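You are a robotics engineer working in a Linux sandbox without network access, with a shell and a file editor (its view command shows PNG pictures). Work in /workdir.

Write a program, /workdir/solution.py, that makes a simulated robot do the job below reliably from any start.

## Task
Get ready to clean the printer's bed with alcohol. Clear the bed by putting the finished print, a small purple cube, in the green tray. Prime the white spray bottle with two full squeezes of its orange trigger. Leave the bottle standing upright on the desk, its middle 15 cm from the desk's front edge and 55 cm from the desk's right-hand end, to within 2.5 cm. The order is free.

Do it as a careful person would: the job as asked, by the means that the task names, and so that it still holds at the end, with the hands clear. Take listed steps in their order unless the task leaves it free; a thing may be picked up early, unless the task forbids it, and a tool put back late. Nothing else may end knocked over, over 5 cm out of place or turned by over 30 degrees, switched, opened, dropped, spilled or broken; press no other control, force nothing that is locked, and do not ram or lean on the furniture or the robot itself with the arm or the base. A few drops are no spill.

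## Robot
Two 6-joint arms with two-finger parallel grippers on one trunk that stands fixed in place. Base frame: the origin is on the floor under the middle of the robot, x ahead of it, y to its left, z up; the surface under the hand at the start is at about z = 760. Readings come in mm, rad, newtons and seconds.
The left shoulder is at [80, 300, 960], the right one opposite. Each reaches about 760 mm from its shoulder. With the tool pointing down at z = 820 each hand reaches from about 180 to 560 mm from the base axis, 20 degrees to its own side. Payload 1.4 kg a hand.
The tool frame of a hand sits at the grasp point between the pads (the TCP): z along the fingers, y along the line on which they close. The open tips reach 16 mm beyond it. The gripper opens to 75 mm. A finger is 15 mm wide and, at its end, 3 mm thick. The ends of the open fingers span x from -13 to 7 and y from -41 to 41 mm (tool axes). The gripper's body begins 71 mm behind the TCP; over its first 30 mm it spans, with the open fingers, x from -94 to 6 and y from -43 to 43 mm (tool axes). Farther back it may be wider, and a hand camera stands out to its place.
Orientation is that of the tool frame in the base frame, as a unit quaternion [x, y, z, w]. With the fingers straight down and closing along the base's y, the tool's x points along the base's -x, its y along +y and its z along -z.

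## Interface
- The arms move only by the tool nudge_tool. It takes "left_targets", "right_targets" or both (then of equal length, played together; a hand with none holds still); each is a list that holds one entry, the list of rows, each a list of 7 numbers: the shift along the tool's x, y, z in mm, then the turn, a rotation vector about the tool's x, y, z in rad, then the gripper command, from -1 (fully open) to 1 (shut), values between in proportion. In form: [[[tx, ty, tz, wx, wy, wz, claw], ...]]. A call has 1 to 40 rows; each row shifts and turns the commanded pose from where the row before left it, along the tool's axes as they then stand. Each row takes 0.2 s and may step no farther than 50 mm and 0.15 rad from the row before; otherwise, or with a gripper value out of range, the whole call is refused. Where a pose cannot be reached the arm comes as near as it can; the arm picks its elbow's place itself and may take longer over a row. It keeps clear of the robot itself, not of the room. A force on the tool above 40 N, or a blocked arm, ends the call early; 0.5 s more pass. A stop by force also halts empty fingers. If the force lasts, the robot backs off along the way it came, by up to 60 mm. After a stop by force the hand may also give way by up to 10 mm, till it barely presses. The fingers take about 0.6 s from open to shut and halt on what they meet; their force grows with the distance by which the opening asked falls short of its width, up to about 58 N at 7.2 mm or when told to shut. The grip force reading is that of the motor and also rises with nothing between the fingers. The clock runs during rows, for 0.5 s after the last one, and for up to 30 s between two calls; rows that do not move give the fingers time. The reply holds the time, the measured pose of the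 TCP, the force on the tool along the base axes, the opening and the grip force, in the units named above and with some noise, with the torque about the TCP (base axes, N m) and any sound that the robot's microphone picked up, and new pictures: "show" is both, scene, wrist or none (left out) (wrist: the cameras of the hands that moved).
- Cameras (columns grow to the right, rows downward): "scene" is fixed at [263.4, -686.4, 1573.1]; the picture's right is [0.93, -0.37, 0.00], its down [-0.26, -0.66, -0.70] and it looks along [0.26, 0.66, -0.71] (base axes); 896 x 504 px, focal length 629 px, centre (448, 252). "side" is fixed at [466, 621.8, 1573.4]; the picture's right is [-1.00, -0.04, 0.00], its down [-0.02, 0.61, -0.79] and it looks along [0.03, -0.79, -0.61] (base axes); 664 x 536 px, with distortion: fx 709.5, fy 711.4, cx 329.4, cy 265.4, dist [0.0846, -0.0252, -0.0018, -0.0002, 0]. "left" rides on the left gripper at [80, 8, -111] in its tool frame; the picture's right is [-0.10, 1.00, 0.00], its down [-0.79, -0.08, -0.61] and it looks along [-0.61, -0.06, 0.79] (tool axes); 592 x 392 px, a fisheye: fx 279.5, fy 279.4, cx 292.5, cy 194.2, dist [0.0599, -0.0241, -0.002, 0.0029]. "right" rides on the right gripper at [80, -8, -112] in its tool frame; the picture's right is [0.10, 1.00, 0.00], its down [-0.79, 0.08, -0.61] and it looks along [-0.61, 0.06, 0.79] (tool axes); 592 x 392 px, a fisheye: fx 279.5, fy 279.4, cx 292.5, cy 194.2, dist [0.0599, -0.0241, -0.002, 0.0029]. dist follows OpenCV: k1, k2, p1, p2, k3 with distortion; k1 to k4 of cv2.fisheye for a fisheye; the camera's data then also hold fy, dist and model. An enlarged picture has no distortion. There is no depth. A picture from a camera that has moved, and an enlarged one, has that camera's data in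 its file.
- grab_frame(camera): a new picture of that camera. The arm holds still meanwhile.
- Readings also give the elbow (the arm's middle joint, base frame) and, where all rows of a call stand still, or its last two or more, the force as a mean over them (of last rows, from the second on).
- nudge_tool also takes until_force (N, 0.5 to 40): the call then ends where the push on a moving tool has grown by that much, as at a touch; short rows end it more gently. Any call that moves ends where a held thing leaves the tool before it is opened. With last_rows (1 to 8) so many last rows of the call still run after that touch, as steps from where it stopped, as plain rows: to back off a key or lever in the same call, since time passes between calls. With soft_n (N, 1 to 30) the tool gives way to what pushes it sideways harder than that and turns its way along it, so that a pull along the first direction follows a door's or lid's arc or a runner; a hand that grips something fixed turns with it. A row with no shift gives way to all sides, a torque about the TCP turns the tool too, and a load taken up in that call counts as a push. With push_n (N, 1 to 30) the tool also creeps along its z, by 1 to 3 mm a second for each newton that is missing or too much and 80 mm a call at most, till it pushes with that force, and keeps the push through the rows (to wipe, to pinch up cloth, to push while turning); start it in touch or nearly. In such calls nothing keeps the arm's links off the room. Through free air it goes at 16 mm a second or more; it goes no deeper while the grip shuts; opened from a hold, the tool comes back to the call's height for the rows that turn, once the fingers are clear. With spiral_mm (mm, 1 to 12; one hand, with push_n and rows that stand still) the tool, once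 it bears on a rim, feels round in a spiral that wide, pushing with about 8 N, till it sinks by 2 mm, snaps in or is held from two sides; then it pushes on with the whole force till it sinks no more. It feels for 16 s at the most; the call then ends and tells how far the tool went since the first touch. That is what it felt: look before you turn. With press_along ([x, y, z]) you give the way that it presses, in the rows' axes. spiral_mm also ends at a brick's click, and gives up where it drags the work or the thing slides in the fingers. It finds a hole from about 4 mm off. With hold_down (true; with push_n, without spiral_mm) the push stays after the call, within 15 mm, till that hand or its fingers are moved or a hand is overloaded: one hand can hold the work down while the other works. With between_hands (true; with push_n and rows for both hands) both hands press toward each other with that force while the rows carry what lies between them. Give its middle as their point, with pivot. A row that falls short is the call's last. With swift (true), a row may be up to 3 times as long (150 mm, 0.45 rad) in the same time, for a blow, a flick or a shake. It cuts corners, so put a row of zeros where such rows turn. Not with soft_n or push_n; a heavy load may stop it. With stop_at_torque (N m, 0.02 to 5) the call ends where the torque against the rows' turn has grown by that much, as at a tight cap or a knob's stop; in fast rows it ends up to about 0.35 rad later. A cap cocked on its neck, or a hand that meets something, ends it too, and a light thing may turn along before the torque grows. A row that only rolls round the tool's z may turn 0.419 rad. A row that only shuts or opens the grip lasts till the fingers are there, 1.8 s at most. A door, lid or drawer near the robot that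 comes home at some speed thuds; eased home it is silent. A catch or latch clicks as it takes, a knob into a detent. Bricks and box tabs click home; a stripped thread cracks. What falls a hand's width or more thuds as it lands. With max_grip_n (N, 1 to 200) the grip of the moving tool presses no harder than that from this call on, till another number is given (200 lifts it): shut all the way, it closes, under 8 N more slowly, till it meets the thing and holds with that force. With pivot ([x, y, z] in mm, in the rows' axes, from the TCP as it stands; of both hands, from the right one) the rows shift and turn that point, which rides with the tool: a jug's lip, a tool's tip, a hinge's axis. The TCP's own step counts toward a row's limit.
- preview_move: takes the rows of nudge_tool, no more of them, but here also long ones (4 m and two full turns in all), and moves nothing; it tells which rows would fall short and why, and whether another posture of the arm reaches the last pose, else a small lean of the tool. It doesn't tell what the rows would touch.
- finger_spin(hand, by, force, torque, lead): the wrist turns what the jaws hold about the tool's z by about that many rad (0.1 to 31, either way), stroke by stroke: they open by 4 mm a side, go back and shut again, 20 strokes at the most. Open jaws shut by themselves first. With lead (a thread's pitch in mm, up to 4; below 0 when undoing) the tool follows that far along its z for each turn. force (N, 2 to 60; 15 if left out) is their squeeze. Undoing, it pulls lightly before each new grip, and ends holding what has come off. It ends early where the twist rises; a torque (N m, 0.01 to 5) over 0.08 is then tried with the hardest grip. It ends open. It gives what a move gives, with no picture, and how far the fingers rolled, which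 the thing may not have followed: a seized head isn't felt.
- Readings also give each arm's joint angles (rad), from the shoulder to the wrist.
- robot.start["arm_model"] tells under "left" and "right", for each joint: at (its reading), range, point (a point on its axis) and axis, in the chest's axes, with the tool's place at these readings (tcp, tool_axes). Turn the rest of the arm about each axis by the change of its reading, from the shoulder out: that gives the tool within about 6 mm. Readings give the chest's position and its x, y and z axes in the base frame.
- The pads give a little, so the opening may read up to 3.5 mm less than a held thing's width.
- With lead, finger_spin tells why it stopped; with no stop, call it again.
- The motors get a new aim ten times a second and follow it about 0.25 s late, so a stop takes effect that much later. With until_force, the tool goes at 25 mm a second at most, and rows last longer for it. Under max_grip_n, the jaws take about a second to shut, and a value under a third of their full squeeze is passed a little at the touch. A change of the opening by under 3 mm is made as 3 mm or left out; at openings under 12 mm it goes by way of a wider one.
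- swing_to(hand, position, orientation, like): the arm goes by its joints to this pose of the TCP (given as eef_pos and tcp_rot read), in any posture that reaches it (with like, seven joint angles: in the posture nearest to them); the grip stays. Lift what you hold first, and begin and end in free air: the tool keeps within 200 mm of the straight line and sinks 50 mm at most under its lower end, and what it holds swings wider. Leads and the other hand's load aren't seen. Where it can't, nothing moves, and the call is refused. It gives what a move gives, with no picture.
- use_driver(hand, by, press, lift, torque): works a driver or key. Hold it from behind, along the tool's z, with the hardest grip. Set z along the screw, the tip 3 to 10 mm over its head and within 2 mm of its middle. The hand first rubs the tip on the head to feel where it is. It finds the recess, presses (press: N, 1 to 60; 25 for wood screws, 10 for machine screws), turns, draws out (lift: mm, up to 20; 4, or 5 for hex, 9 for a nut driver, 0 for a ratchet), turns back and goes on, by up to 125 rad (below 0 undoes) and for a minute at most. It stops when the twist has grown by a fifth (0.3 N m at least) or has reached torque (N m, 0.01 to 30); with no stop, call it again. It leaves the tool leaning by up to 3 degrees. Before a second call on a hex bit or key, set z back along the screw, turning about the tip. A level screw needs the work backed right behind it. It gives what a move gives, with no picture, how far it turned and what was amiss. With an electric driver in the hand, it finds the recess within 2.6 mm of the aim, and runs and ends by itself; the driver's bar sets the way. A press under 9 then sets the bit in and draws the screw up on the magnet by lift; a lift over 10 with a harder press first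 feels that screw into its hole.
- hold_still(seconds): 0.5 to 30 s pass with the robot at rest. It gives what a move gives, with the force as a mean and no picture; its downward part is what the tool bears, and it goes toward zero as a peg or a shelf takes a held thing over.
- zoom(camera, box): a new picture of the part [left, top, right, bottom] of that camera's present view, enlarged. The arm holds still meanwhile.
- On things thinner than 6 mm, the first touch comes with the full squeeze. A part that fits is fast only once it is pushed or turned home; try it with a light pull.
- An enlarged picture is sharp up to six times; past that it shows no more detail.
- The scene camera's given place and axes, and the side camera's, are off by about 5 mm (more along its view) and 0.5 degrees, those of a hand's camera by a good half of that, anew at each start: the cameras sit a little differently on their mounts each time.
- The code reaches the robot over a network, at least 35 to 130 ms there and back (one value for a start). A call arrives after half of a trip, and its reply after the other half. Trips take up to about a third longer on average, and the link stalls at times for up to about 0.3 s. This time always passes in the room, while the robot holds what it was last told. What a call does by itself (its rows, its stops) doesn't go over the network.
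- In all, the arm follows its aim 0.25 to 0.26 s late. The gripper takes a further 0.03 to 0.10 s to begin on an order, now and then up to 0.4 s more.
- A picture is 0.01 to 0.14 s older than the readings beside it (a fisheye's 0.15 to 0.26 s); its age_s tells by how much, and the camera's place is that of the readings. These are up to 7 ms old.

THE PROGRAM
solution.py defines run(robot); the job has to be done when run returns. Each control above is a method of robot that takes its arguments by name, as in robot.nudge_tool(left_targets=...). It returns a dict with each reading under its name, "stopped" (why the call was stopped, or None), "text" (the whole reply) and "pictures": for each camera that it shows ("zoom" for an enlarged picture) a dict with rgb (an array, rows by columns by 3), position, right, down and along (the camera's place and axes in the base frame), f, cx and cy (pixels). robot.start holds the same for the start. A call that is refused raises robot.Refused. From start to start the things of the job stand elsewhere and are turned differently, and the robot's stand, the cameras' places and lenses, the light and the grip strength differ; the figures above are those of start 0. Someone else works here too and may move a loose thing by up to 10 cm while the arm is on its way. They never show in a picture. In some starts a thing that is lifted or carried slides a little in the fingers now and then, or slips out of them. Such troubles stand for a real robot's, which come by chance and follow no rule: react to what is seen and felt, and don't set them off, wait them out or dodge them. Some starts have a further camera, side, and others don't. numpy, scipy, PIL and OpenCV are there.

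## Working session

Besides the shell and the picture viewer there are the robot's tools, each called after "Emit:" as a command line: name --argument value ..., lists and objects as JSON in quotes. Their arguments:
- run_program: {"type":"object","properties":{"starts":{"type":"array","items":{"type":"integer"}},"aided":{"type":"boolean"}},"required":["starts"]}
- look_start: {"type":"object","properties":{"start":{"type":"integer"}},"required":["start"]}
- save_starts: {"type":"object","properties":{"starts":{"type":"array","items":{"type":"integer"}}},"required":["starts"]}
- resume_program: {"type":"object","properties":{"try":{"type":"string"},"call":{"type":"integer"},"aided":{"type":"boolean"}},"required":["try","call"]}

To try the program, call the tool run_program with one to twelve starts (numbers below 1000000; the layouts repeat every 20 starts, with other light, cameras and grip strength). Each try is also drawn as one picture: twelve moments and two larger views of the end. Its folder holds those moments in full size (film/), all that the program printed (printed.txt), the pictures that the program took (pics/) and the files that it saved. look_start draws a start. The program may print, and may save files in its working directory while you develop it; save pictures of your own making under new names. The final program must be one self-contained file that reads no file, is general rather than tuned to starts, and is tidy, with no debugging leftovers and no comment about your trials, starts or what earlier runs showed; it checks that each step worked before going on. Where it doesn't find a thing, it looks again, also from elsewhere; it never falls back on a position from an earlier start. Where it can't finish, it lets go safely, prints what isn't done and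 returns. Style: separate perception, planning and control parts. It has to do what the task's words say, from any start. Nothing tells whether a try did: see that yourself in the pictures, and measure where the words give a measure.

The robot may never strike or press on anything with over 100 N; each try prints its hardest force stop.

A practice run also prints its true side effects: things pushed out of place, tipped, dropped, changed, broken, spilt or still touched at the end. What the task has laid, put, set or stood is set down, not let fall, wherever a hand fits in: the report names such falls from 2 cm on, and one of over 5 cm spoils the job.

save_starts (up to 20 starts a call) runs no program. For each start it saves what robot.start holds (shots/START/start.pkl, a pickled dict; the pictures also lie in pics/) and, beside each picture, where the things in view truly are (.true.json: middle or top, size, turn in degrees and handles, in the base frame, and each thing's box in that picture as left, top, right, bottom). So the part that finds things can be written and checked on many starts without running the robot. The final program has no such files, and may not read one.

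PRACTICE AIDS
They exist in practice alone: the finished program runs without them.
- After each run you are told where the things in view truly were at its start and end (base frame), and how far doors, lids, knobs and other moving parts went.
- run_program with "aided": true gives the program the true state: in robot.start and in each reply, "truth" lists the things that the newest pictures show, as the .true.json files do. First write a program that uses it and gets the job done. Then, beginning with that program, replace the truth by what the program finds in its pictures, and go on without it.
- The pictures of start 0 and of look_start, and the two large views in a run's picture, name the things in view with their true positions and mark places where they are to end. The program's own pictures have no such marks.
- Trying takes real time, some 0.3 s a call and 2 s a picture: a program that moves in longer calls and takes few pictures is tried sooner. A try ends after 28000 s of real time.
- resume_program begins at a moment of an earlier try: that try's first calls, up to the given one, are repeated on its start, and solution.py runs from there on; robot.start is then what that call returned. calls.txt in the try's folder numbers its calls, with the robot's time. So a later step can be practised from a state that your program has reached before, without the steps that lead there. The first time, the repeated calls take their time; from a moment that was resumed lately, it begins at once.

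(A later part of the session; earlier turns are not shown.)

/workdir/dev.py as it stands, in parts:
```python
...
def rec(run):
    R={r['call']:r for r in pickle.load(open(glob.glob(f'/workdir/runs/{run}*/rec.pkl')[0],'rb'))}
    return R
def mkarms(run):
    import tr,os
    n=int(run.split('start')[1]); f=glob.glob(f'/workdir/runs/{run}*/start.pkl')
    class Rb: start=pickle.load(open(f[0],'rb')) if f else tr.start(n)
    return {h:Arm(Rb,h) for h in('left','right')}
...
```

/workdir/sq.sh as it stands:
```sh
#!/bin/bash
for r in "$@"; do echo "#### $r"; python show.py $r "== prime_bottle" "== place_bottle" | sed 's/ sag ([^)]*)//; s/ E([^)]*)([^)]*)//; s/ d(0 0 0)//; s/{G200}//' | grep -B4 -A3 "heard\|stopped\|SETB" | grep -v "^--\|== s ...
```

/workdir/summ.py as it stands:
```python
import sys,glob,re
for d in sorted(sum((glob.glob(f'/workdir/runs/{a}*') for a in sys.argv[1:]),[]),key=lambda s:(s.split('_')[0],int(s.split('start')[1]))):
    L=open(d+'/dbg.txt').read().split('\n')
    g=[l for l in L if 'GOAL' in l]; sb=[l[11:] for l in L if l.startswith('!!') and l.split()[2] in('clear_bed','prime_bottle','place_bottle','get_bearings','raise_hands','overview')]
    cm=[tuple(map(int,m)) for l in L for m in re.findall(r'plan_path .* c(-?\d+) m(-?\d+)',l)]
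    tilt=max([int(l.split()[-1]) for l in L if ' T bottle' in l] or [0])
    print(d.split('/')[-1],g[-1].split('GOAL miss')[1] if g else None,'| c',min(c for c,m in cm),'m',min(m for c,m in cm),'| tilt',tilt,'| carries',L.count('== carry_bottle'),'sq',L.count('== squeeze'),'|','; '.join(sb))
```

Emit:
run_program --starts '[40,41,42,43,44,45,46,47,48,49]' --aided true

```text
start 40: the program ran to its end; ended at 191 s after 120 calls; force stops 0; side effects: none; picture: runs/024_start40/film.png
truly, at the start (base frame, mm): test cube middle [661.0, -180.0, 918.0], turned 6.0 degrees; finished parts tray middle [531.0, -306.0, 775.0], turned -169.0 degrees; alcohol spray trigger middle [682.0, 42.0, 940.0], turned to -0.0 degrees (shut 0.0, open 20.0); alcohol spray middle [682.0, 73.0, 872.0], turned 90.0 degrees; oak desk middle [796.0, 395.0, 380.0], turned -90.0 degrees; printed gear middle [484.0, -363.0, 767.0], turned -129.0 degrees; printed bracket middle [514.0, -261.0, 782.0], turned -157.0 degrees; test cube middle [562.0, -296.0, 774.0], turned -152.0 degrees; printed gear middle [569.0, -356.0, 767.0], turned -149.0 degrees; printed bracket middle [579.0, -245.0, 782.0], turned -169.0 degrees; test cube middle [598.0, -296.0, 774.0], turned -169.0 degrees; printed gear middle [612.0, -344.0, 767.0], turned -169.0 degrees; front right levelling wheel middle [680.0, -285.0, 875.0], turned to -0.0 degrees (shut -1080.0, open 1080.0); printed bracket middle [695.0, 290.0, 778.0], turned -66.0 degrees; front left levelling wheel middle [680.0, -113.0, 875.0], turned to -0.0 degrees (shut -1080.0, open 1080.0); test cube middle [710.0, 408.0, 770.0], turned -39.0 degrees
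truly, at the end (base frame, mm): test cube middle [468.0, -298.0, 774.0], turned 12.0 degrees; finished parts tray middle [531.0, -306.0, 775.0], turned -169.0 degrees; alcohol spray trigger middle [520.0, 7.0, 940.0], turned to -0.0 degrees (shut 0.0, open 20.0); alcohol spray middle [526.0, 37.0, 872.0], turned 79.0 degrees; oak desk middle [796.0, 395.0, 380.0], turned -90.0 degrees; printed bracket middle [514.0, -261.0, 782.0], turned -157.0 degrees; printed gear middle [484.0, -363.0, 767.0], turned -129.0 degrees; test cube middle [562.0, -296.0, 774.0], turned -152.0 degrees; printed bracket middle [579.0, -245.0, 782.0], turned -169.0 degrees; test cube middle [598.0, -296.0, 774.0], turned -169.0 degrees; front left levelling wheel middle [680.0, -113.0, 875.0], turned to -0.0 degrees (shut -1080.0, open 1080.0); printed gear middle [569.0, -356.0, 767.0], turned -149.0 degrees; front right levelling wheel middle [680.0, -285.0, 875.0], turned to -0.0 degrees (shut -1080.0, open 1080.0); printed gear middle [612.0, -344.0, 767.0], turned -169.0 degrees; build sheet middle [762.0, -199.0, 907.0], turned -90.0 degrees; print bed middle [765.0, -199.0, 896.0], slid to 110.0 (shut -50.0, open 110.0)
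truly, parts that move: alcohol spray trigger turns from 0 (shut) to 20 (open) degrees: -0 at the start, -0 to 20 on the way, -0 at the end; front right levelling wheel turns from -1080 (shut) to 1080 (open) degrees: -0 at the start, -0 to -0 on the way, -0 at the end; front left levelling wheel turns from -1080 (shut) to 1080 (open) degrees: -0 at the start, -0 to -0 on the way, -0 at the end; print bed slides from -50 (shut) to 110 (open) mm: 110 at the start, 110 to 110 on the way, 110 at the end; printer start button slides from 0 (shut) to 2 (open) mm: -0 at the start, -0 to -0 on the way, -0 at the end; menu knob turns from 0 (shut) to 280 (open) degrees: 0 at the start, 0 to 0 on the way, 0 at the end; rear left levelling wheel turns from -1080 (shut) to 1080 (open) degrees: -0 at the start, -0 to -0 on the way, -0 at the end; rear right levelling wheel turns from -1080 (shut) to 1080 (open) degrees: -0 at the start, -0 to -0 on the way, -0 at the end
Setback: the cube has moved as the hand came near.
Setback: the left arm was stopped in row 1 (left hand): the held thing left the tool; the commanded pose is now the measured one.
The job is done.

start 41: the program ran to its end; ended at 176 s after 109 calls; force stops 0; side effects: none; picture: runs/024_start41/film.png
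truly, at the start (base frame, mm): test cube middle [691.0, -209.0, 918.0], turned -84.0 degrees; finished parts tray middle [616.0, -211.0, 775.0], turned -53.0 degrees; alcohol spray trigger middle [669.0, 2.0, 940.0], turned to -0.0 degrees (shut 0.0, open 20.0); alcohol spray middle [669.0, 33.0, 872.0], turned 90.0 degrees; oak desk middle [796.0, 345.0, 380.0], turned -90.0 degrees; printed bracket middle [540.0, -196.0, 782.0], turned -53.0 degrees; printed bracket middle [583.0, -246.0, 782.0], turned -41.0 degrees; test cube middle [594.0, -188.0, 774.0], turned -36.0 degrees; test cube middle [577.0, -155.0, 774.0], turned -53.0 degrees; front right levelling wheel middle [680.0, -335.0, 875.0], turned to -0.0 degrees (shut -1080.0, open 1080.0); printed gear middle [613.0, -121.0, 767.0], turned -53.0 degrees; printed gear middle [644.0, -155.0, 767.0], turned -33.0 degrees; front left levelling wheel middle [680.0, -163.0, 875.0], turned to -0.0 degrees (shut -1080.0, open 1080.0); printed gear middle [688.0, -228.0, 767.0], turned -13.0 degrees; printed bracket middle [695.0, 240.0, 778.0], turned -66.0 degrees; test cube middle [710.0, 358.0, 770.0], turned -39.0 degrees
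truly, at the end (base frame, mm): test cube middle [605.0, -296.0, 774.0], turned -48.0 degrees; finished parts tray middle [616.0, -211.0, 775.0], turned -53.0 degrees; alcohol spray trigger middle [528.0, -45.0, 940.0], turned to -0.0 degrees (shut 0.0, open 20.0); alcohol spray middle [528.0, -15.0, 872.0], turned 90.0 degrees; oak desk middle [796.0, 345.0, 380.0], turned -90.0 degrees; printed bracket middle [540.0, -196.0, 782.0], turned -53.0 degrees; printed bracket middle [583.0, -246.0, 782.0], turned -41.0 degrees; test cube middle [577.0, -155.0, 774.0], turned -53.0 degrees; test cube middle [594.0, -188.0, 774.0], turned -36.0 degrees; front left levelling wheel middle [680.0, -163.0, 875.0], turned to 0.0 degrees (shut -1080.0, open 1080.0); front right levelling wheel middle [680.0, -335.0, 875.0], turned to 0.0 degrees (shut -1080.0, open 1080.0); printed gear middle [613.0, -121.0, 767.0], turned -53.0 degrees; printed gear middle [644.0, -155.0, 767.0], turned -33.0 degrees; printed gear middle [688.0, -228.0, 767.0], turned -13.0 degrees; build sheet middle [761.0, -249.0, 907.0], turned -90.0 degrees; print bed middle [765.0, -249.0, 896.0], slid to 110.0 (shut -50.0, open 110.0)
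truly, parts that move: alcohol spray trigger turns from 0 (shut) to 20 (open) degrees: -0 at the start, -0 to 20 on the way, -0 at the end; front right levelling wheel turns from -1080 (shut) to 1080 (open) degrees: -0 at the start, -0 to -0 on the way, 0 at the end; front left levelling wheel turns from -1080 (shut) to 1080 (open) degrees: -0 at the start, -0 to -0 on the way, 0 at the end; print bed slides from -50 (shut) to 110 (open) mm: 110 at the start, 110 to 110 on the way, 110 at the end; printer start button slides from 0 (shut) to 2 (open) mm: -0 at the start, -0 to -0 on the way, -0 at the end; menu knob turns from 0 (shut) to 280 (open) degrees: 0 at the start, 0 to 0 on the way, 0 at the end; rear left levelling wheel turns from -1080 (shut) to 1080 (open) degrees: -0 at the start, -0 to -0 on the way, 0 at the end; left hot end fan turns from 0 (shut) to 360 (open) degrees: 0 at the start, 0 to 0 on the way, 0 at the end
The job is done.

start 42: the program ran to its end; ended at 170 s after 114 calls; force stops 0; side effects: none; picture: runs/024_start42/film.png
truly, at the start (base frame, mm): test cube middle [665.0, -107.0, 918.0], turned 127.0 degrees; finished parts tray middle [543.0, -275.0, 775.0], turned 83.0 degrees; alcohol spray trigger middle [599.0, 227.0, 940.0], turned to -0.0 degrees (shut 0.0, open 20.0); alcohol spray middle [599.0, 258.0, 872.0], turned 90.0 degrees; oak desk middle [796.0, 395.0, 380.0], turned -90.0 degrees; printed gear middle [484.0, -296.0, 767.0], turned 103.0 degrees; printed gear middle [483.0, -341.0, 767.0], turned 83.0 degrees; test cube middle [532.0, -342.0, 774.0], turned 83.0 degrees; printed gear middle [503.0, -213.0, 767.0], turned 123.0 degrees; test cube middle [543.0, -307.0, 774.0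], turned 100.0 degrees; printed bracket middle [587.0, -339.0, 782.0], turned 83.0 degrees; printed bracket middle [591.0, -273.0, 782.0], turned 95.0 degrees; front right levelling wheel middle [680.0, -285.0, 875.0], turned to -0.0 degrees (shut -1080.0, open 1080.0); printed bracket middle [695.0, 290.0, 778.0], turned -66.0 degrees; front left levelling wheel middle [680.0, -113.0, 875.0], turned to -0.0 degrees (shut -1080.0, open 1080.0); test cube middle [710.0, 408.0, 770.0], turned -39.0 degrees
truly, at the end (base frame, mm): test cube middle [562.0, -218.0, 774.0], turned 92.0 degrees; finished parts tray middle [543.0, -275.0, 775.0], turned 83.0 degrees; alcohol spray trigger middle [525.0, 3.0, 940.0], turned to -0.0 degrees (shut 0.0, open 20.0); alcohol spray middle [526.0, 34.0, 872.0], turned 89.0 degrees; oak desk middle [796.0, 395.0, 380.0], turned -90.0 degrees; printed gear middle [503.0, -213.0, 767.0], turned 123.0 degrees; printed gear middle [484.0, -296.0, 767.0], turned 103.0 degrees; printed gear middle [483.0, -341.0, 767.0], turned 83.0 degrees; test cube middle [543.0, -307.0, 774.0], turned 100.0 degrees; test cube middle [532.0, -342.0, 774.0], turned 83.0 degrees; printed bracket middle [591.0, -273.0, 782.0], turned 95.0 degrees; front left levelling wheel middle [680.0, -113.0, 875.0], turned to 0.0 degrees (shut -1080.0, open 1080.0); printed bracket middle [587.0, -339.0, 782.0], turned 83.0 degrees; front right levelling wheel middle [680.0, -285.0, 875.0], turned to 0.0 degrees (shut -1080.0, open 1080.0); build sheet middle [761.0, -199.0, 907.0], turned -90.0 degrees; print bed middle [765.0, -199.0, 896.0], slid to 110.0 (shut -50.0, open 110.0)
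truly, parts that move: alcohol spray trigger turns from 0 (shut) to 20 (open) degrees: -0 at the start, -0 to 20 on the way, -0 at the end; front right levelling wheel turns from -1080 (shut) to 1080 (open) degrees: -0 at the start, -0 to -0 on the way, 0 at the end; front left levelling wheel turns from -1080 (shut) to 1080 (open) degrees: -0 at the start, -0 to -0 on the way, 0 at the end; print bed slides from -50 (shut) to 110 (open) mm: 110 at the start, 110 to 110 on the way, 110 at the end; menu knob turns from 0 (shut) to 280 (open) degrees: 0 at the start, 0 to 0 on the way, 0 at the end; left hot end fan turns from 0 (shut) to 360 (open) degrees: 0 at the start, 0 to 0 on the way, 0 at the end; printer start button slides from 0 (shut) to 2 (open) mm: -0 at the start, -0 to -0 on the way, -0 at the end; rear left levelling wheel turns from -1080 (shut) to 1080 (open) degrees: -0 at the start, -0 to -0 on the way, 0 at the end
The job is done.

start 43: the program ran to its end; ended at 165 s after 107 calls; force stops 0; side effects: none; picture: runs/024_start43/film.png
truly, at the start (base frame, mm): test cube middle [702.0, -68.0, 918.0], turned -91.0 degrees; finished parts tray middle [529.0, -220.0, 775.0], turned 31.0 degrees; alcohol spray trigger middle [436.0, 181.0, 940.0], turned to -0.0 degrees (shut 0.0, open 20.0); alcohol spray middle [436.0, 212.0, 872.0], turned 90.0 degrees; oak desk middle [796.0, 445.0, 380.0], turned -90.0 degrees; test cube middle [469.0, -252.0, 774.0], turned 31.0 degrees; printed bracket middle [506.0, -294.0, 782.0], turned 31.0 degrees; printed gear middle [440.0, -213.0, 767.0], turned 31.0 degrees; test cube middle [504.0, -240.0, 774.0], turned 48.0 degrees; printed gear middle [476.0, -186.0, 767.0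], turned 51.0 degrees; printed bracket middle [560.0, -256.0, 782.0], turned 43.0 degrees; printed gear middle [554.0, -150.0, 767.0], turned 71.0 degrees; front right levelling wheel middle [680.0, -235.0, 875.0], turned to -0.0 degrees (shut -1080.0, open 1080.0); front left levelling wheel middle [680.0, -63.0, 875.0], turned to -0.0 degrees (shut -1080.0, open 1080.0); build sheet middle [761.0, -149.0, 907.0], turned -90.0 degrees; print bed middle [765.0, -149.0, 896.0], slid to 110.0 (shut -50.0, open 110.0)
truly, at the end (base frame, mm): test cube middle [584.0, -202.0, 774.0], turned -127.0 degrees; finished parts tray middle [529.0, -220.0, 775.0], turned 31.0 degrees; alcohol spray trigger middle [507.0, 53.0, 940.0], turned to -0.0 degrees (shut 0.0, open 20.0); alcohol spray middle [514.0, 83.0, 872.0], turned 78.0 degrees; oak desk middle [796.0, 445.0, 380.0], turned -90.0 degrees; printed gear middle [440.0, -213.0, 767.0], turned 31.0 degrees; printed gear middle [476.0, -186.0, 767.0], turned 51.0 degrees; test cube middle [469.0, -252.0, 774.0], turned 31.0 degrees; test cube middle [504.0, -240.0, 774.0], turned 48.0 degrees; printed bracket middle [506.0, -294.0, 782.0], turned 31.0 degrees; printed gear middle [554.0, -150.0, 767.0], turned 71.0 degrees; printed bracket middle [560.0, -256.0, 782.0], turned 43.0 degrees; front left levelling wheel middle [680.0, -63.0, 875.0], turned to 0.0 degrees (shut -1080.0, open 1080.0); front right levelling wheel middle [680.0, -235.0, 875.0], turned to 0.0 degrees (shut -1080.0, open 1080.0); build sheet middle [762.0, -149.0, 907.0], turned -90.0 degrees
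truly, parts that move: alcohol spray trigger turns from 0 (shut) to 20 (open) degrees: -0 at the start, -0 to 20 on the way, -0 at the end; front right levelling wheel turns from -1080 (shut) to 1080 (open) degrees: -0 at the start, -0 to -0 on the way, 0 at the end; front left levelling wheel turns from -1080 (shut) to 1080 (open) degrees: -0 at the start, -0 to -0 on the way, 0 at the end; print bed slides from -50 (shut) to 110 (open) mm: 110 at the start, 110 to 110 on the way, 110 at the end; printer start button slides from 0 (shut) to 2 (open) mm: -0 at the start, -0 to -0 on the way, -0 at the end; menu knob turns from 0 (shut) to 280 (open) degrees: 0 at the start, 0 to 0 on the way, 0 at the end; light bar switch turns from -13 (shut) to 13 (open) degrees: 13 at the start, 13 to 13 on the way, 13 at the end; left hot end fan turns from 0 (shut) to 360 (open) degrees: 0 at the start, 0 to 0 on the way, 0 at the end
The job is done.

start 44: the program ran to its end; ended at 166 s after 107 calls; force stops 0; side effects: none; picture: runs/024_start44/film.png
truly, at the start (base frame, mm): test cube middle [725.0, -143.0, 918.0], turned -166.0 degrees; finished parts tray middle [542.0, -238.0, 775.0], turned 153.0 degrees; alcohol spray trigger middle [570.0, 175.0, 940.0], turned to -0.0 degrees (shut 0.0, open 20.0); alcohol spray middle [570.0, 206.0, 872.0], turned 90.0 degrees; oak desk middle [846.0, 395.0, 380.0], turned -90.0 degrees; printed gear middle [470.0, -255.0, 767.0], turned -167.0 degrees; printed gear middle [542.0, -301.0, 767.0], turned 173.0 degrees; test cube middle [572.0, -249.0, 774.0], turned 170.0 degrees; printed gear middle [584.0, -317.0, 767.0], turned 153.0 degrees; printed bracket middle [556.0, -192.0, 782.0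], turned 165.0 degrees; test cube middle [601.0, -271.0, 774.0], turned 153.0 degrees; printed bracket middle [617.0, -218.0, 782.0], turned 153.0 degrees; front right levelling wheel middle [730.0, -285.0, 875.0], turned to -0.0 degrees (shut -1080.0, open 1080.0); printed bracket middle [745.0, 290.0, 778.0], turned -66.0 degrees; front left levelling wheel middle [730.0, -113.0, 875.0], turned to -0.0 degrees (shut -1080.0, open 1080.0); test cube middle [760.0, 408.0, 770.0], turned -39.0 degrees
truly, at the end (base frame, mm): test cube middle [493.0, -187.0, 774.0], turned 157.0 degrees; finished parts tray middle [542.0, -238.0, 775.0], turned 153.0 degrees; alcohol spray trigger middle [573.0, -3.0, 940.0], turned to -0.0 degrees (shut 0.0, open 20.0); alcohol spray middle [574.0, 27.0, 872.0], turned 88.0 degrees; oak desk middle [846.0, 395.0, 380.0], turned -90.0 degrees; printed gear middle [470.0, -255.0, 767.0], turned -167.0 degrees; printed bracket middle [556.0, -192.0, 782.0], turned 165.0 degrees; test cube middle [572.0, -249.0, 774.0], turned 170.0 degrees; printed gear middle [542.0, -301.0, 767.0], turned 173.0 degrees; test cube middle [601.0, -271.0, 774.0], turned 153.0 degrees; printed bracket middle [617.0, -218.0, 782.0], turned 153.0 degrees; printed gear middle [584.0, -317.0, 767.0], turned 153.0 degrees; front left levelling wheel middle [730.0, -113.0, 875.0], turned to 0.0 degrees (shut -1080.0, open 1080.0); front right levelling wheel middle [730.0, -285.0, 875.0], turned to 0.0 degrees (shut -1080.0, open 1080.0); build sheet middle [812.0, -199.0, 907.0], turned -90.0 degrees; print bed middle [815.0, -199.0, 896.0], slid to 110.0 (shut -50.0, open 110.0)
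truly, parts that move: alcohol spray trigger turns from 0 (shut) to 20 (open) degrees: -0 at the start, -0 to 20 on the way, -0 at the end; front right levelling wheel turns from -1080 (shut) to 1080 (open) degrees: -0 at the start, -0 to -0 on the way, 0 at the end; front left levelling wheel turns from -1080 (shut) to 1080 (open) degrees: -0 at the start, -0 to -0 on the way, 0 at the end; print bed slides from -50 (shut) to 110 (open) mm: 110 at the start, 110 to 110 on the way, 110 at the end; printer start button slides from 0 (shut) to 2 (open) mm: -0 at the start, -0 to -0 on the way, -0 at the end; menu knob turns from 0 (shut) to 280 (open) degrees: 0 at the start, 0 to 0 on the way, 0 at the end; rear left levelling wheel turns from -1080 (shut) to 1080 (open) degrees: -0 at the start, -0 to -0 on the way, 0 at the end; light bar switch turns from -13 (shut) to 13 (open) degrees: 13 at the start, 13 to 13 on the way, 13 at the end
The job is done.

start 45: the program ran to its end; ended at 162 s after 106 calls; force stops 0; side effects: none; picture: runs/024_start45/film.png
truly, at the start (base frame, mm): test cube middle [693.0, -172.0, 918.0], turned 63.0 degrees; finished parts tray middle [527.0, -271.0, 775.0], turned 21.0 degrees; alcohol spray trigger middle [467.0, 129.0, 940.0], turned to -0.0 degrees (shut 0.0, open 20.0); alcohol spray middle [467.0, 160.0, 872.0], turned 90.0 degrees; oak desk middle [796.0, 395.0, 380.0], turned -90.0 degrees; test cube middle [462.0, -292.0, 774.0], turned 21.0 degrees; printed gear middle [440.0, -248.0, 767.0], turned 21.0 degrees; printed bracket middle [491.0, -339.0, 782.0], turned 21.0 degrees; test cube middle [498.0, -286.0, 774.0], turned 38.0 degrees; printed gear middle [481.0, -228.0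, 767.0], turned 41.0 degrees; printed bracket middle [551.0, -312.0, 782.0], turned 33.0 degrees; printed gear middle [564.0, -207.0, 767.0], turned 61.0 degrees; front right levelling wheel middle [680.0, -285.0, 875.0], turned to -0.0 degrees (shut -1080.0, open 1080.0); printed bracket middle [695.0, 290.0, 778.0], turned -66.0 degrees; front left levelling wheel middle [680.0, -113.0, 875.0], turned to -0.0 degrees (shut -1080.0, open 1080.0); test cube middle [710.0, 408.0, 770.0], turned -39.0 degrees
truly, at the end (base frame, mm): test cube middle [534.0, -258.0, 774.0], turned 139.0 degrees; finished parts tray middle [527.0, -271.0, 775.0], turned 21.0 degrees; alcohol spray trigger middle [519.0, 9.0, 940.0], turned to -0.0 degrees (shut 0.0, open 20.0); alcohol spray middle [532.0, 37.0, 872.0], turned 66.0 degrees; oak desk middle [796.0, 395.0, 380.0], turned -90.0 degrees; printed gear middle [440.0, -248.0, 767.0], turned 21.0 degrees; printed gear middle [481.0, -228.0, 767.0], turned 41.0 degrees; test cube middle [462.0, -292.0, 774.0], turned 21.0 degrees; test cube middle [498.0, -286.0, 774.0], turned 38.0 degrees; printed bracket middle [491.0, -339.0, 782.0], turned 21.0 degrees; printed gear middle [564.0, -207.0, 767.0], turned 61.0 degrees; printed bracket middle [551.0, -312.0, 782.0], turned 33.0 degrees; front left levelling wheel middle [680.0, -113.0, 875.0], turned to -0.0 degrees (shut -1080.0, open 1080.0); front right levelling wheel middle [680.0, -285.0, 875.0], turned to -0.0 degrees (shut -1080.0, open 1080.0); build sheet middle [762.0, -199.0, 907.0], turned -90.0 degrees; print bed middle [765.0, -199.0, 896.0], slid to 110.0 (shut -50.0, open 110.0)
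truly, parts that move: alcohol spray trigger turns from 0 (shut) to 20 (open) degrees: -0 at the start, -0 to 20 on the way, -0 at the end; front right levelling wheel turns from -1080 (shut) to 1080 (open) degrees: -0 at the start, -0 to -0 on the way, -0 at the end; front left levelling wheel turns from -1080 (shut) to 1080 (open) degrees: -0 at the start, -0 to -0 on the way, -0 at the end; print bed slides from -50 (shut) to 110 (open) mm: 110 at the start, 110 to 110 on the way, 110 at the end; rear right levelling wheel turns from -1080 (shut) to 1080 (open) degrees: -0 at the start, -0 to -0 on the way, -0 at the end; light bar switch turns from -13 (shut) to 13 (open) degrees: 13 at the start, 13 to 13 on the way, 13 at the end; left hot end fan turns from 0 (shut) to 360 (open) degrees: 0 at the start, 0 to 0 on the way, 0 at the end; printer power switch turns from -13 (shut) to 13 (open) degrees: 13 at the start, 13 to 13 on the way, 13 at the end
The job is done.

start 46: the program ran to its end; ended at 169 s after 106 calls; force stops 0; side effects: none; picture: runs/024_start46/film.png
truly, at the start (base frame, mm): test cube middle [677.0, -93.0, 918.0], turned -130.0 degrees; finished parts tray middle [539.0, -300.0, 775.0], turned -136.0 degrees; alcohol spray trigger middle [512.0, 201.0, 940.0], turned to -0.0 degrees (shut 0.0, open 20.0); alcohol spray middle [512.0, 232.0, 872.0], turned 90.0 degrees; oak desk middle [796.0, 395.0, 380.0], turned -90.0 degrees; printed bracket middle [500.0, -272.0, 782.0], turned -124.0 degrees; printed gear middle [531.0, -373.0, 767.0], turned -96.0 degrees; test cube middle [559.0, -275.0, 774.0], turned -119.0 degrees; printed bracket middle [545.0, -223.0, 782.0], turned -136.0 degrees;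 test cube middle [590.0, -255.0, 774.0], turned -136.0 degrees; printed gear middle [598.0, -321.0, 767.0], turned -116.0 degrees; printed gear middle [628.0, -286.0, 767.0], turned -136.0 degrees; front right levelling wheel middle [680.0, -285.0, 875.0], turned to -0.0 degrees (shut -1080.0, open 1080.0); printed bracket middle [695.0, 290.0, 778.0], turned -66.0 degrees; front left levelling wheel middle [680.0, -113.0, 875.0], turned to -0.0 degrees (shut -1080.0, open 1080.0); test cube middle [710.0, 408.0, 770.0], turned -39.0 degrees
truly, at the end (base frame, mm): test cube middle [479.0, -329.0, 774.0], turned -136.0 degrees; finished parts tray middle [539.0, -300.0, 775.0], turned -136.0 degrees; alcohol spray trigger middle [524.0, 10.0, 940.0], turned to -0.0 degrees (shut 0.0, open 20.0); alcohol spray middle [526.0, 41.0, 872.0], turned 87.0 degrees; oak desk middle [796.0, 395.0, 380.0], turned -90.0 degrees; printed bracket middle [500.0, -272.0, 782.0], turned -124.0 degrees; printed bracket middle [545.0, -223.0, 782.0], turned -136.0 degrees; test cube middle [559.0, -275.0, 774.0], turned -119.0 degrees; test cube middle [590.0, -255.0, 774.0], turned -136.0 degrees; printed gear middle [531.0, -373.0, 767.0], turned -96.0 degrees; front left levelling wheel middle [680.0, -113.0, 875.0], turned to 0.0 degrees (shut -1080.0, open 1080.0); front right levelling wheel middle [680.0, -285.0, 875.0], turned to 0.0 degrees (shut -1080.0, open 1080.0); printed gear middle [598.0, -321.0, 767.0], turned -116.0 degrees; printed gear middle [628.0, -286.0, 767.0], turned -136.0 degrees; build sheet middle [761.0, -199.0, 907.0], turned -90.0 degrees; print bed middle [765.0, -199.0, 896.0], slid to 110.0 (shut -50.0, open 110.0)
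truly, parts that move: alcohol spray trigger turns from 0 (shut) to 20 (open) degrees: -0 at the start, -0 to 20 on the way, -0 at the end; front right levelling wheel turns from -1080 (shut) to 1080 (open) degrees: -0 at the start, -0 to -0 on the way, 0 at the end; front left levelling wheel turns from -1080 (shut) to 1080 (open) degrees: -0 at the start, -0 to -0 on the way, 0 at the end; print bed slides from -50 (shut) to 110 (open) mm: 110 at the start, 110 to 110 on the way, 110 at the end; printer start button slides from 0 (shut) to 2 (open) mm: -0 at the start, -0 to -0 on the way, -0 at the end; menu knob turns from 0 (shut) to 280 (open) degrees: 0 at the start, 0 to 0 on the way, 0 at the end; left hot end fan turns from 0 (shut) to 360 (open) degrees: 0 at the start, 0 to 0 on the way, 0 at the end; rear left levelling wheel turns from -1080 (shut) to 1080 (open) degrees: -0 at the start, -0 to -0 on the way, 0 at the end
Setback: the left arm was stopped in row 2 (left hand): the held thing left the tool; the commanded pose is now the measured one.
The job is done.

start 47: the program ran to its end; ended at 177 s after 105 calls; force stops 0; side effects: none; picture: runs/024_start47/film.png
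truly, at the start (base frame, mm): test cube middle [621.0, -213.0, 918.0], turned 126.0 degrees; finished parts tray middle [520.0, -205.0, 775.0], turned -22.0 degrees; alcohol spray trigger middle [486.0, 56.0, 940.0], turned to -0.0 degrees (shut 0.0, open 20.0); alcohol spray middle [486.0, 87.0, 872.0], turned 90.0 degrees; oak desk middle [746.0, 345.0, 380.0], turned -90.0 degrees; printed bracket middle [447.0, -230.0, 782.0], turned -22.0 degrees; printed bracket middle [510.0, -252.0, 782.0], turned -10.0 degrees; test cube middle [458.0, -177.0, 774.0], turned -22.0 degrees; test cube middle [489.0, -197.0, 774.0], turned -5.0 degrees; printed gear middle [472.0, -129.0, 767.0], turned -22.0 degrees; printed gear middle [515.0, -143.0, 767.0], turned -2.0 degrees; front right levelling wheel middle [630.0, -335.0, 875.0], turned to -0.0 degrees (shut -1080.0, open 1080.0); printed gear middle [590.0, -183.0, 767.0], turned 18.0 degrees; front left levelling wheel middle [630.0, -163.0, 875.0], turned to -0.0 degrees (shut -1080.0, open 1080.0); printed bracket middle [645.0, 240.0, 778.0], turned -66.0 degrees; test cube middle [660.0, 358.0, 770.0], turned -39.0 degrees
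truly, at the end (base frame, mm): test cube middle [541.0, -194.0, 774.0], turned 87.0 degrees; finished parts tray middle [520.0, -205.0, 775.0], turned -22.0 degrees; alcohol spray trigger middle [475.0, -44.0, 940.0], turned to -0.0 degrees (shut 0.0, open 20.0); alcohol spray middle [476.0, -13.0, 872.0], turned 87.0 degrees; oak desk middle [746.0, 345.0, 380.0], turned -90.0 degrees; printed bracket middle [447.0, -230.0, 782.0], turned -22.0 degrees; test cube middle [458.0, -177.0, 774.0], turned -22.0 degrees; test cube middle [489.0, -197.0, 774.0], turned -5.0 degrees; printed bracket middle [510.0, -252.0, 782.0], turned -10.0 degrees; printed gear middle [472.0, -129.0, 767.0], turned -22.0 degrees; printed gear middle [515.0, -143.0, 767.0], turned -2.0 degrees; front left levelling wheel middle [630.0, -163.0, 875.0], turned to -0.0 degrees (shut -1080.0, open 1080.0); front right levelling wheel middle [630.0, -335.0, 875.0], turned to -0.0 degrees (shut -1080.0, open 1080.0); printed gear middle [590.0, -183.0, 767.0], turned 18.0 degrees; build sheet middle [712.0, -249.0, 907.0], turned -90.0 degrees; printed bracket middle [645.0, 240.0, 778.0], turned -66.0 degrees
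truly, parts that move: alcohol spray trigger turns from 0 (shut) to 20 (open) degrees: -0 at the start, -0 to 20 on the way, -0 at the end; front right levelling wheel turns from -1080 (shut) to 1080 (open) degrees: -0 at the start, -0 to -0 on the way, -0 at the end; front left levelling wheel turns from -1080 (shut) to 1080 (open) degrees: -0 at the start, -0 to -0 on the way, -0 at the end; print bed slides from -50 (shut) to 110 (open) mm: 110 at the start, 110 to 110 on the way, 110 at the end; printer start button slides from 0 (shut) to 2 (open) mm: -0 at the start, -0 to -0 on the way, -0 at the end; menu knob turns from 0 (shut) to 280 (open) degrees: 0 at the start, 0 to 0 on the way, 0 at the end; rear left levelling wheel turns from -1080 (shut) to 1080 (open) degrees: -0 at the start, -0 to -0 on the way, -0 at the end; light bar switch turns from -13 (shut) to 13 (open) degrees: 13 at the start, 13 to 13 on the way, 13 at the end
The job is done.

start 48: the program ran to its end; ended at 281 s after 164 calls; force stops 0; side effects: none; picture: runs/024_start48/film.png
truly, at the start (base frame, mm): test cube middle [690.0, -104.0, 918.0], turned -154.0 degrees; finished parts tray middle [472.0, -137.0, 775.0], turned -2.0 degrees; alcohol spray trigger middle [616.0, 25.0, 940.0], turned to -0.0 degrees (shut 0.0, open 20.0); alcohol spray middle [616.0, 56.0, 872.0], turned 90.0 degrees; oak desk middle [796.0, 395.0, 380.0], turned -90.0 degrees; printed bracket middle [412.0, -186.0, 782.0], turned -2.0 degrees; printed bracket middle [478.0, -184.0, 782.0], turned 10.0 degrees; test cube middle [440.0, -140.0, 774.0], turned 15.0 degrees; test cube middle [404.0, -132.0, 774.0], turned -2.0 degrees; printed gear middle [401.0,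 -82.0, 767.0], turned -2.0 degrees; printed gear middle [446.0, -80.0, 767.0], turned 18.0 degrees; printed gear middle [531.0, -92.0, 767.0], turned 38.0 degrees; front right levelling wheel middle [680.0, -285.0, 875.0], turned to -0.0 degrees (shut -1080.0, open 1080.0); printed bracket middle [695.0, 290.0, 778.0], turned -66.0 degrees; front left levelling wheel middle [680.0, -113.0, 875.0], turned to -0.0 degrees (shut -1080.0, open 1080.0); test cube middle [710.0, 408.0, 770.0], turned -39.0 degrees
truly, at the end (base frame, mm): test cube middle [552.0, -148.0, 774.0], turned -160.0 degrees; finished parts tray middle [476.0, -138.0, 775.0], turned -3.0 degrees; alcohol spray trigger middle [517.0, 6.0, 940.0], turned to -0.0 degrees (shut 0.0, open 20.0); alcohol spray middle [521.0, 36.0, 872.0], turned 82.0 degrees; oak desk middle [796.0, 395.0, 380.0], turned -90.0 degrees; printed bracket middle [415.0, -186.0, 782.0], turned -3.0 degrees; test cube middle [407.0, -132.0, 774.0], turned -3.0 degrees; test cube middle [443.0, -140.0, 774.0], turned 15.0 degrees; printed bracket middle [481.0, -185.0, 782.0], turned 9.0 degrees; printed gear middle [404.0, -83.0, 767.0], turned -3.0 degrees; printed gear middle [449.0, -80.0, 767.0], turned 18.0 degrees; printed gear middle [534.0, -93.0, 767.0], turned 38.0 degrees; front left levelling wheel middle [680.0, -113.0, 875.0], turned to -0.0 degrees (shut -1080.0, open 1080.0); front right levelling wheel middle [680.0, -285.0, 875.0], turned to -0.0 degrees (shut -1080.0, open 1080.0); build sheet middle [762.0, -199.0, 907.0], turned -90.0 degrees; print bed middle [765.0, -199.0, 896.0], slid to 110.0 (shut -50.0, open 110.0)
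truly, parts that move: alcohol spray trigger turns from 0 (shut) to 20 (open) degrees: -0 at the start, -0 to 20 on the way, -0 at the end; front right levelling wheel turns from -1080 (shut) to 1080 (open) degrees: -0 at the start, -0 to -0 on the way, -0 at the end; front left levelling wheel turns from -1080 (shut) to 1080 (open) degrees: -0 at the start, -0 to -0 on the way, -0 at the end; print bed slides from -50 (shut) to 110 (open) mm: 110 at the start, 110 to 110 on the way, 110 at the end; printer start button slides from 0 (shut) to 2 (open) mm: -0 at the start, -0 to -0 on the way, -0 at the end; menu knob turns from 0 (shut) to 280 (open) degrees: 0 at the start, 0 to 0 on the way, 0 at the end; light bar switch turns from -13 (shut) to 13 (open) degrees: 13 at the start, 13 to 13 on the way, 13 at the end; left hot end fan turns from 0 (shut) to 360 (open) degrees: 0 at the start, 0 to 0 on the way, 0 at the end
Setback: the desk's corner and the tray were not found.
Setback: the bottle has slipped in the fingers.
The job is done.

start 49: the program ran to its end; ended at 169 s after 108 calls; force stops 0; side effects: none; picture: runs/024_start49/film.png
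truly, at the start (base frame, mm): test cube middle [711.0, -234.0, 918.0], turned -145.0 degrees; finished parts tray middle [546.0, -322.0, 775.0], turned 41.0 degrees; alcohol spray trigger middle [626.0, 106.0, 940.0], turned to -0.0 degrees (shut 0.0, open 20.0); alcohol spray middle [626.0, 137.0, 872.0], turned 90.0 degrees; oak desk middle [846.0, 345.0, 380.0], turned -90.0 degrees; printed gear middle [457.0, -330.0, 767.0], turned 41.0 degrees; printed gear middle [488.0, -298.0, 767.0], turned 61.0 degrees; test cube middle [492.0, -364.0, 774.0], turned 41.0 degrees; test cube middle [524.0, -346.0, 774.0], turned 58.0 degrees; printed bracket middle [535.0, -398.0, 782.0], turned 41.0 degrees; printed gear middle [559.0, -249.0, 767.0], turned 81.0 degrees; printed bracket middle [583.0, -352.0, 782.0], turned 53.0 degrees; front right levelling wheel middle [730.0, -335.0, 875.0], turned to -0.0 degrees (shut -1080.0, open 1080.0); front left levelling wheel middle [730.0, -163.0, 875.0], turned to -0.0 degrees (shut -1080.0, open 1080.0); printed bracket middle [745.0, 240.0, 778.0], turned -66.0 degrees; test cube middle [760.0, 358.0, 770.0], turned -39.0 degrees
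truly, at the end (base frame, mm): test cube middle [600.0, -290.0, 774.0], turned 129.0 degrees; finished parts tray middle [546.0, -322.0, 775.0], turned 41.0 degrees; alcohol spray trigger middle [583.0, -40.0, 940.0], turned to -0.0 degrees (shut 0.0, open 20.0); alcohol spray middle [582.0, -10.0, 872.0], turned 91.0 degrees; oak desk middle [846.0, 345.0, 380.0], turned -90.0 degrees; printed gear middle [457.0, -330.0, 767.0], turned 41.0 degrees; printed gear middle [488.0, -298.0, 767.0], turned 61.0 degrees; test cube middle [492.0, -364.0, 774.0], turned 41.0 degrees; test cube middle [524.0, -346.0, 774.0], turned 58.0 degrees; printed gear middle [559.0, -249.0, 767.0], turned 81.0 degrees; printed bracket middle [535.0, -398.0, 782.0], turned 41.0 degrees; printed bracket middle [583.0, -352.0, 782.0], turned 53.0 degrees; front left levelling wheel middle [730.0, -163.0, 875.0], turned to -0.0 degrees (shut -1080.0, open 1080.0); front right levelling wheel middle [730.0, -335.0, 875.0], turned to -0.0 degrees (shut -1080.0, open 1080.0); build sheet middle [812.0, -249.0, 907.0], turned -90.0 degrees; print bed middle [815.0, -249.0, 896.0], slid to 110.0 (shut -50.0, open 110.0)
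truly, parts that move: alcohol spray trigger turns from 0 (shut) to 20 (open) degrees: -0 at the start, -0 to 20 on the way, -0 at the end; front right levelling wheel turns from -1080 (shut) to 1080 (open) degrees: -0 at the start, -0 to -0 on the way, -0 at the end; front left levelling wheel turns from -1080 (shut) to 1080 (open) degrees: -0 at the start, -0 to -0 on the way, -0 at the end; print bed slides from -50 (shut) to 110 (open) mm: 110 at the start, 110 to 110 on the way, 110 at the end; printer start button slides from 0 (shut) to 2 (open) mm: -0 at the start, -0 to -0 on the way, -0 at the end; menu knob turns from 0 (shut) to 280 (open) degrees: 0 at the start, 0 to 0 on the way, 0 at the end; rear left levelling wheel turns from -1080 (shut) to 1080 (open) degrees: -0 at the start, -0 to -0 on the way, -0 at the end; light bar switch turns from -13 (shut) to 13 (open) degrees: 13 at the start, 13 to 13 on the way, 13 at the end
The job is done.
```

```bash
cd /workdir && python summ.py 024 | cut -c1-260; f() { grep -v "miss (\| r n[12] " | sed 's/ E([^)]*)([^)]*)//' | cut -c1-170; }; echo; sed -n '1,/== clear_bed/p' runs/024_start48/dbg.txt | f | head -50; echo ...; grep -n -B8 -A3 "T tray" runs/024_start48/dbg.txt | f | head -50
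```

```text
024_start40  seen (-0.2 2.3) true (-3.5 -0.5) | c 17 m 20 | tilt 3 | carries 1 sq 2 | clear_bed the cube has moved as the hand came near; prime_bottle the left arm was stopped in row 1 (left hand): the held thing left the tool; the commanded pose is now the me
024_start41  seen (1.0 1.8) true (-2.0 -2.5) | c 2 m 22 | tilt 2 | carries 1 sq 2 | 
024_start42  seen (0.3 1.5) true (-4.0 -3.5) | c 10 m 18 | tilt 2 | carries 1 sq 2 | 
024_start43  seen (-1.1 -0.5) true (-15.5 -4.6) | c 8 m 1 | tilt 2 | carries 1 sq 2 | 
024_start44  seen (0.2 -6.2) true (-5.9 -10.5) | c 19 m 13 | tilt 2 | carries 1 sq 2 | 
024_start45  seen (4.2 0.9) true (3.0 -0.7) | c 11 m 11 | tilt 3 | carries 1 sq 2 | 
024_start46  seen (-4.3 3.7) true (-3.9 3.5) | c 11 m 11 | tilt 3 | carries 1 sq 2 | prime_bottle the left arm was stopped in row 2 (left hand): the held thing left the tool; the commanded pose is now the measured one
024_start47  seen (-2.1 1.9) true (-3.9 -0.5) | c 9 m 14 | tilt 2 | carries 1 sq 2 | 
024_start48  seen (-4.8 1.4) true (-8.7 -1.5) | c 11 m 19 | tilt 6 | carries 2 sq 2 | overview the desk's corner and the tray were not found; place_bottle the desk's corner and the tray were not found; place_bottle the bottle has slipped in the fingers
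024_start49  seen (3.0 3.3) true (2.0 2.5) | c 11 m 18 | tilt 2 | carries 1 sq 2 | 

    [0] find_mount (-3.8 2.5 -2.0) 0.0s
    [0] find_mount (-0.9 2.5 2.4) 0.0s
== raise_hands
  1 3.8 l n15 d(-154 -29 121) -> (329.8 270.0 1060.4) y0 p50 F(4 1 4) w75.0 g0.0  
  2 7.8 r n17 d(-143 113 90) -> (284.4 -189.5 998.0) y-0 p72 F(2 -0 2) w75.0 g0.0  
== get_bearings
== overview
    [4] find_tray tray(556 -142 760) y92 m0.68 err(84 -5 -0) y-86 0.4s
    [4] find_tray tray(462 -74 760) y83 m0.82 err(-10 63 -0) y85 0.6s
    [4] find_desk desk(347 -451 760) y-5 m0.00 err(-33 59 0) y-5 1.5s
    [4] fit tray(483 -88 760) y88 m0.80 err(11 49 -0) y90 | desk(405 -500 760) y-0 m0.84 err(25 10 0) y-0
    [4] find_desk desk(403 -499 760) y-0 m0.00 err(23 11 0) y-0 1.5s
    [4] fit tray(485 -88 760) y88 m0.81 err(13 49 -0) y90 | desk(407 -502 760) y-0 m0.83 err(27 8 0) y-0
    [4] find_bottle None 1.0s
    [5] find_bottle bottle(615 58 760) y271 m0.71 err(-1 -7 -0) y1 0.9s
== clear_bed
...
88-      T cube [546.0, -150.0, 800.0] -159.0 tilt 16
89-    [39] again tray(534 -106 760) y88 m0.80 err(62 31 -0) y-90 
90-== set_cube_down
91-  40 66.3 r n3 d(-4 1 -25) -> (540.9 -132.0 821.6) y19 p44 F(-2 -1 3) w19.3 g23.2  
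92-      T cube [545.0, -149.0, 779.0] -159.0 tilt 17
94-  41 67.6 r n3 d(10 4 -3) -> (547.8 -129.4 819.2) y19 p43 F(-4 -1 2) w19.3 g23.4  
95-      T cube [552.0, -146.0, 776.0] -159.0 tilt 15
96:      T tray [474.0, -137.0, 775.0] -2.0 tilt 0
99-  43 70.1 r n4 d(0 0 0) -> (548.1 -129.1 816.1) y19 p43 F(-2 -1 2) w32.4 g0.2 {'max_grip_n': 200} 
100-      T cube [552.0, -148.0, 774.0] -160.0 tilt 0
101:      T tray [476.0, -138.0, 775.0] -3.0 tilt 0
102-  44 71.7 r n5 d(-19 -9 43) -> (530.1 -135.9 851.0) y19 p44 F(4 2 -2) w32.4 g0.0  
104-== clear_bed
```

```bash
cd /workdir && f() { grep -v "miss (\| r n[12] " | cut -c1-190; }; grep "tray(" runs/024_start48/dbg.txt | f | cut -c1-130 | head -40; grep "fit tray\|survey" runs/024_start43/dbg.txt | f; cat > t54.py <<'EOF'
from dev import *
ims=[]
for run,ns in (('024_start48',(4,8,9,37)),('024_start43',(4,103))):
    R=rec(run); A=mkarms(run)
    print([ (n,list(r['pictures'])) for n,r in R.items() if r.get('pictures')][:16],[n for n,r in R.items() if r.get('pictures')][-6:])
EOF
python t54.py
```

```text
    [4] find_tray tray(556 -142 760) y92 m0.68 err(84 -5 -0) y-86 E(-10.3 -2.0 -0.6)(6 -5 17) 0.4s
    [4] find_tray tray(462 -74 760) y83 m0.82 err(-10 63 -0) y85 E(4.7 14.6 0.6)(-5 7 26) 0.6s
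    [4] fit tray(483 -88 760) y88 m0.80 err(11 49 -0) y90 | desk(405 -500 760) y-0 m0.84 err(25 10 0) y-0 E(-0.5 9.6 2.9)(-3 2 28)
    [4] fit tray(485 -88 760) y88 m0.81 err(13 49 -0) y90 | desk(407 -502 760) y-0 m0.83 err(27 8 0) y-0 E(-0.6 9.3 2.9)(-3 2 28)
    [10] find_tray tray(468 -145 760) y178 m0.76 err(-4 -8 -0) y-0 E(-0.1 0.0 -0.0)(0 -0 1) 0.3s
    [12] find_tray tray(527 -92 760) y86 m0.55 err(55 45 -0) y88 E(0.8 9.7 3.1)(-2 0 18) 0.5s
    [14] find_tray tray(518 -99 760) y89 m0.50 err(46 38 -0) y-89 E(-2.2 9.0 3.1)(-1 -2 9) 0.4s
    [16] find_tray tray(544 -97 760) y89 m0.59 err(72 40 -0) y-89 E(-0.7 7.7 3.2)(-4 -3 21) 0.4s
    [17] zoom tray(529 -109 760) y89 m0.67 err(57 28 -0) y-89 E(-3.0 9.8 2.9)(-9 -5 29)
    [37] again tray(538 -106 760) y88 m0.79 err(66 31 -0) y-90 E(-3.0 10.3 2.8)(26 5 -19) 
    [39] again tray(534 -106 760) y88 m0.80 err(62 31 -0) y-90 E(-3.0 10.4 2.8)(24 4 -22) 
    [47] find_tray tray(548 -106 760) y87 m0.69 err(72 32 -0) y-90 E(-2.6 9.3 1.7)(2 0 26) 0.6s
    [49] find_tray tray(544 -109 760) y87 m0.69 err(68 29 -0) y-90 E(-2.3 9.0 1.7)(-0 -1 27) 0.6s
    [50] zoom tray(535 -111 760) y87 m0.68 err(59 27 -0) y-90 E(-2.7 10.3 1.9)(-2 -2 28)
    [78] find_tray tray(484 -111 760) y88 m0.72 err(8 27 0) y-89 E(-3.7 11.3 2.7)(2 0 31) 0.5s
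    [80] find_tray tray(594 -86 760) y86 m0.56 err(118 52 0) y89 E(-1.5 11.8 2.5)(7 3 49) 0.5s
    [82] find_tray tray(547 -112 760) y87 m0.64 err(71 26 0) y-90 E(-2.9 11.0 2.0)(5 1 26) 0.7s
    [85] find_tray tray(488 -110 760) y88 m0.78 err(12 28 0) y-89 E(-4.0 11.0 2.4)(5 2 30) 0.5s
    [85] find_tray tray(487 -113 760) y87 m0.77 err(11 25 0) y-90 E(-4.0 11.6 1.6)(5 2 32) 0.6s
    [85] find_tray tray(483 -105 760) y89 m0.77 err(7 33 0) y-88 E(-3.5 11.6 3.9)(4 2 30) 0.5s
    [85] find_tray tray(502 -20 760) y-5 m0.59 err(26 118 -0) y-2 E(6.2 14.2 4.2)(3 3 47) 0.6s
    [85] find_tray tray(493 -115 760) y267 m0.76 err(17 23 0) y90 E(-4.3 10.6 1.0)(6 2 31) 0.5s
    [85] find_tray tray(492 -117 760) y86 m0.76 err(16 21 0) y89 E(-4.3 11.0 0.2)(5 2 32) 0.6s
    [85] fit tray(489 -106 760) y87 m0.78 err(13 32 0) y-90 | desk(407 -543 760) y0 m0.83 err(27 -33 0) y0 E(-2.6 10.8 2.0)(5 2 26
    [85] fit tray(488 -103 760) y87 m0.77 err(12 35 -0) y-90 | desk(406 -534 760) y-0 m0.83 err(26 -24 0) y-0 E(-2.1 10.6 2.3)(5 2
    [123] find_tray tray(486 -108 760) y88 m0.74 err(10 30 0) y-89 E(-1.6 10.8 2.4)(3 1 24) 0.5s
    [123] find_tray tray(485 -109 760) y87 m0.74 err(9 29 0) y-90 E(-1.5 11.0 2.1)(3 1 24) 0.4s
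    [123] find_tray tray(511 -101 760) y88 m0.62 err(35 37 -0) y-89 E(-0.3 15.9 4.0)(2 1 31) 0.4s
    [123] find_tray tray(538 -100 760) y90 m0.72 err(62 38 -0) y-87 E(-1.3 11.8 5.1)(3 2 26) 0.4s
    [123] find_tray tray(486 -106 760) y88 m0.73 err(10 32 0) y-89 E(-1.6 10.5 3.0)(4 2 23) 0.4s
    [123] find_tray tray(581 -126 760) y87 m0.71 err(105 12 0) y90 E(-3.1 7.7 -0.3)(4 1 20) 0.4s
    [123] find_tray tray(547 -117 760) y85 m0.72 err(71 21 -0) y88 E(-1.2 12.0 0.2)(3 2 27) 0.5s
    [125] find_tray tray(494 -111 760) y89 m0.75 err(18 27 0) y-88 E(-1.8 10.1 2.7)(5 1 27) 0.5s
    [125] find_tray tray(494 -112 760) y88 m0.74 err(18 26 0) y-89 E(-1.8 10.3 2.4)(5 1 27) 0.4s
    [125] find_tray tray(550 -2 760) y256 m0.55 err(74 136 0) y79 E(11.4 19.2 4.7)(5 7 42) 0.4s
    [125] find_tray tray(513 -22 760) y-5 m0.53 err(37 116 -0) y-2 E(6.1 13.1 4.0)(5 5 34) 0.4s
    [125] find_tray tray(494 -110 760) y89 m0.75 err(18 28 0) y-88 E(-1.9 9.9 3.1)(5 1 26) 0.4s
    [125] find_tray tray(502 -119 760) y87 m0.74 err(26 19 0) y90 E(-2.0 9.8 0.4)(5 1 28) 0.4s
    [125] find_tray tray(542 -113 760) y85 m0.63 err(66 25 0) y88 E(0.5 14.1 0.7)(5 2 30) 0.4s
    [127] find_tray tray(458 -123 760) y178 m0.73 err(-18 15 0) y1 E(-2.3 18.5 2.1)(4 0 3) 0.7s
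    [4] fit tray(530 -214 760) y31 m0.99 err(1 6 0) y-0 | desk(380 -455 760) y0 m0.50 err(0 5 -0) y0 E(-0.3 2.1 -0.2)(-1 0 1)
    [4] fit tray(530 -215 760) y31 m0.99 err(1 5 0) y-0 | desk(380 -455 760) y0 m0.50 err(0 5 -0) y0 E(-0.3 2.1 -0.2)(-1 0 1)
    [4] survey bottle(444 242 760) y273 m0.80 err(8 20 0) y3 GOAL miss seen (-85.3 140.3) true (-94.0 124.5)
    [64] fit tray(525 -218 760) y31 m1.00 err(-4 2 -0) y-0 | desk(365 -459 760) y-0 m0.55 err(-15 1 -0) y-0 E(-0.9 2.1 -0.5)(-4 -2 0)
    [64] fit tray(525 -218 760) y31 m1.00 err(-4 2 0) y-0 | desk(366 -459 760) y-0 m0.55 err(-14 1 -0) y-0 E(-0.9 2.1 -0.5)(-4 -2 0)
    [64] survey bottle(435 220 760) y262 m0.90 err(-1 9 0) y1 GOAL miss seen (-81.4 121.8) true (-94.6 114.5)
    [102] fit tray(525 -218 760) y31 m1.00 err(-4 2 -0) y-0 | desk(365 -459 760) y0 m0.54 err(-15 1 -0) y0 E(-0.9 2.0 -0.5)(-4 -2 0)
    [102] fit tray(525 -218 760) y31 m1.00 err(-4 2 -0) y-0 | desk(365 -459 760) y0 m0.54 err(-15 1 -0) y0 E(-0.9 2.1 -0.5)(-4 -2 0)
    [102] survey bottle(515 97 760) y259 m0.85 err(-1 5 0) y1 GOAL miss seen (-1.1 -0.5) true (-15.5 -4.6)
[(4, ['right']), (5, ['scene']), (8, ['right']), (9, ['right']), (10, ['scene']), (12, ['right']), (14, ['right']), (16, ['right']), (17, ['zoom']), (18, ['right']), (20, ['right']), (21, ['scene']), (23, ['right']), (24, ['zoom']), (26, ['right']), (27, ['zoom'])] [132, 134, 136, 159, 162, 163]
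[(4, ['right']), (7, ['right']), (8, ['zoom']), (9, ['right']), (11, ['right']), (12, ['zoom']), (14, ['right']), (15, ['zoom']), (17, ['right']), (18, ['zoom']), (24, ['right']), (26, ['right']), (34, ['right']), (35, ['zoom']), (39, ['left']), (41, ['left'])] [68, 70, 72, 102, 105, 106]
```

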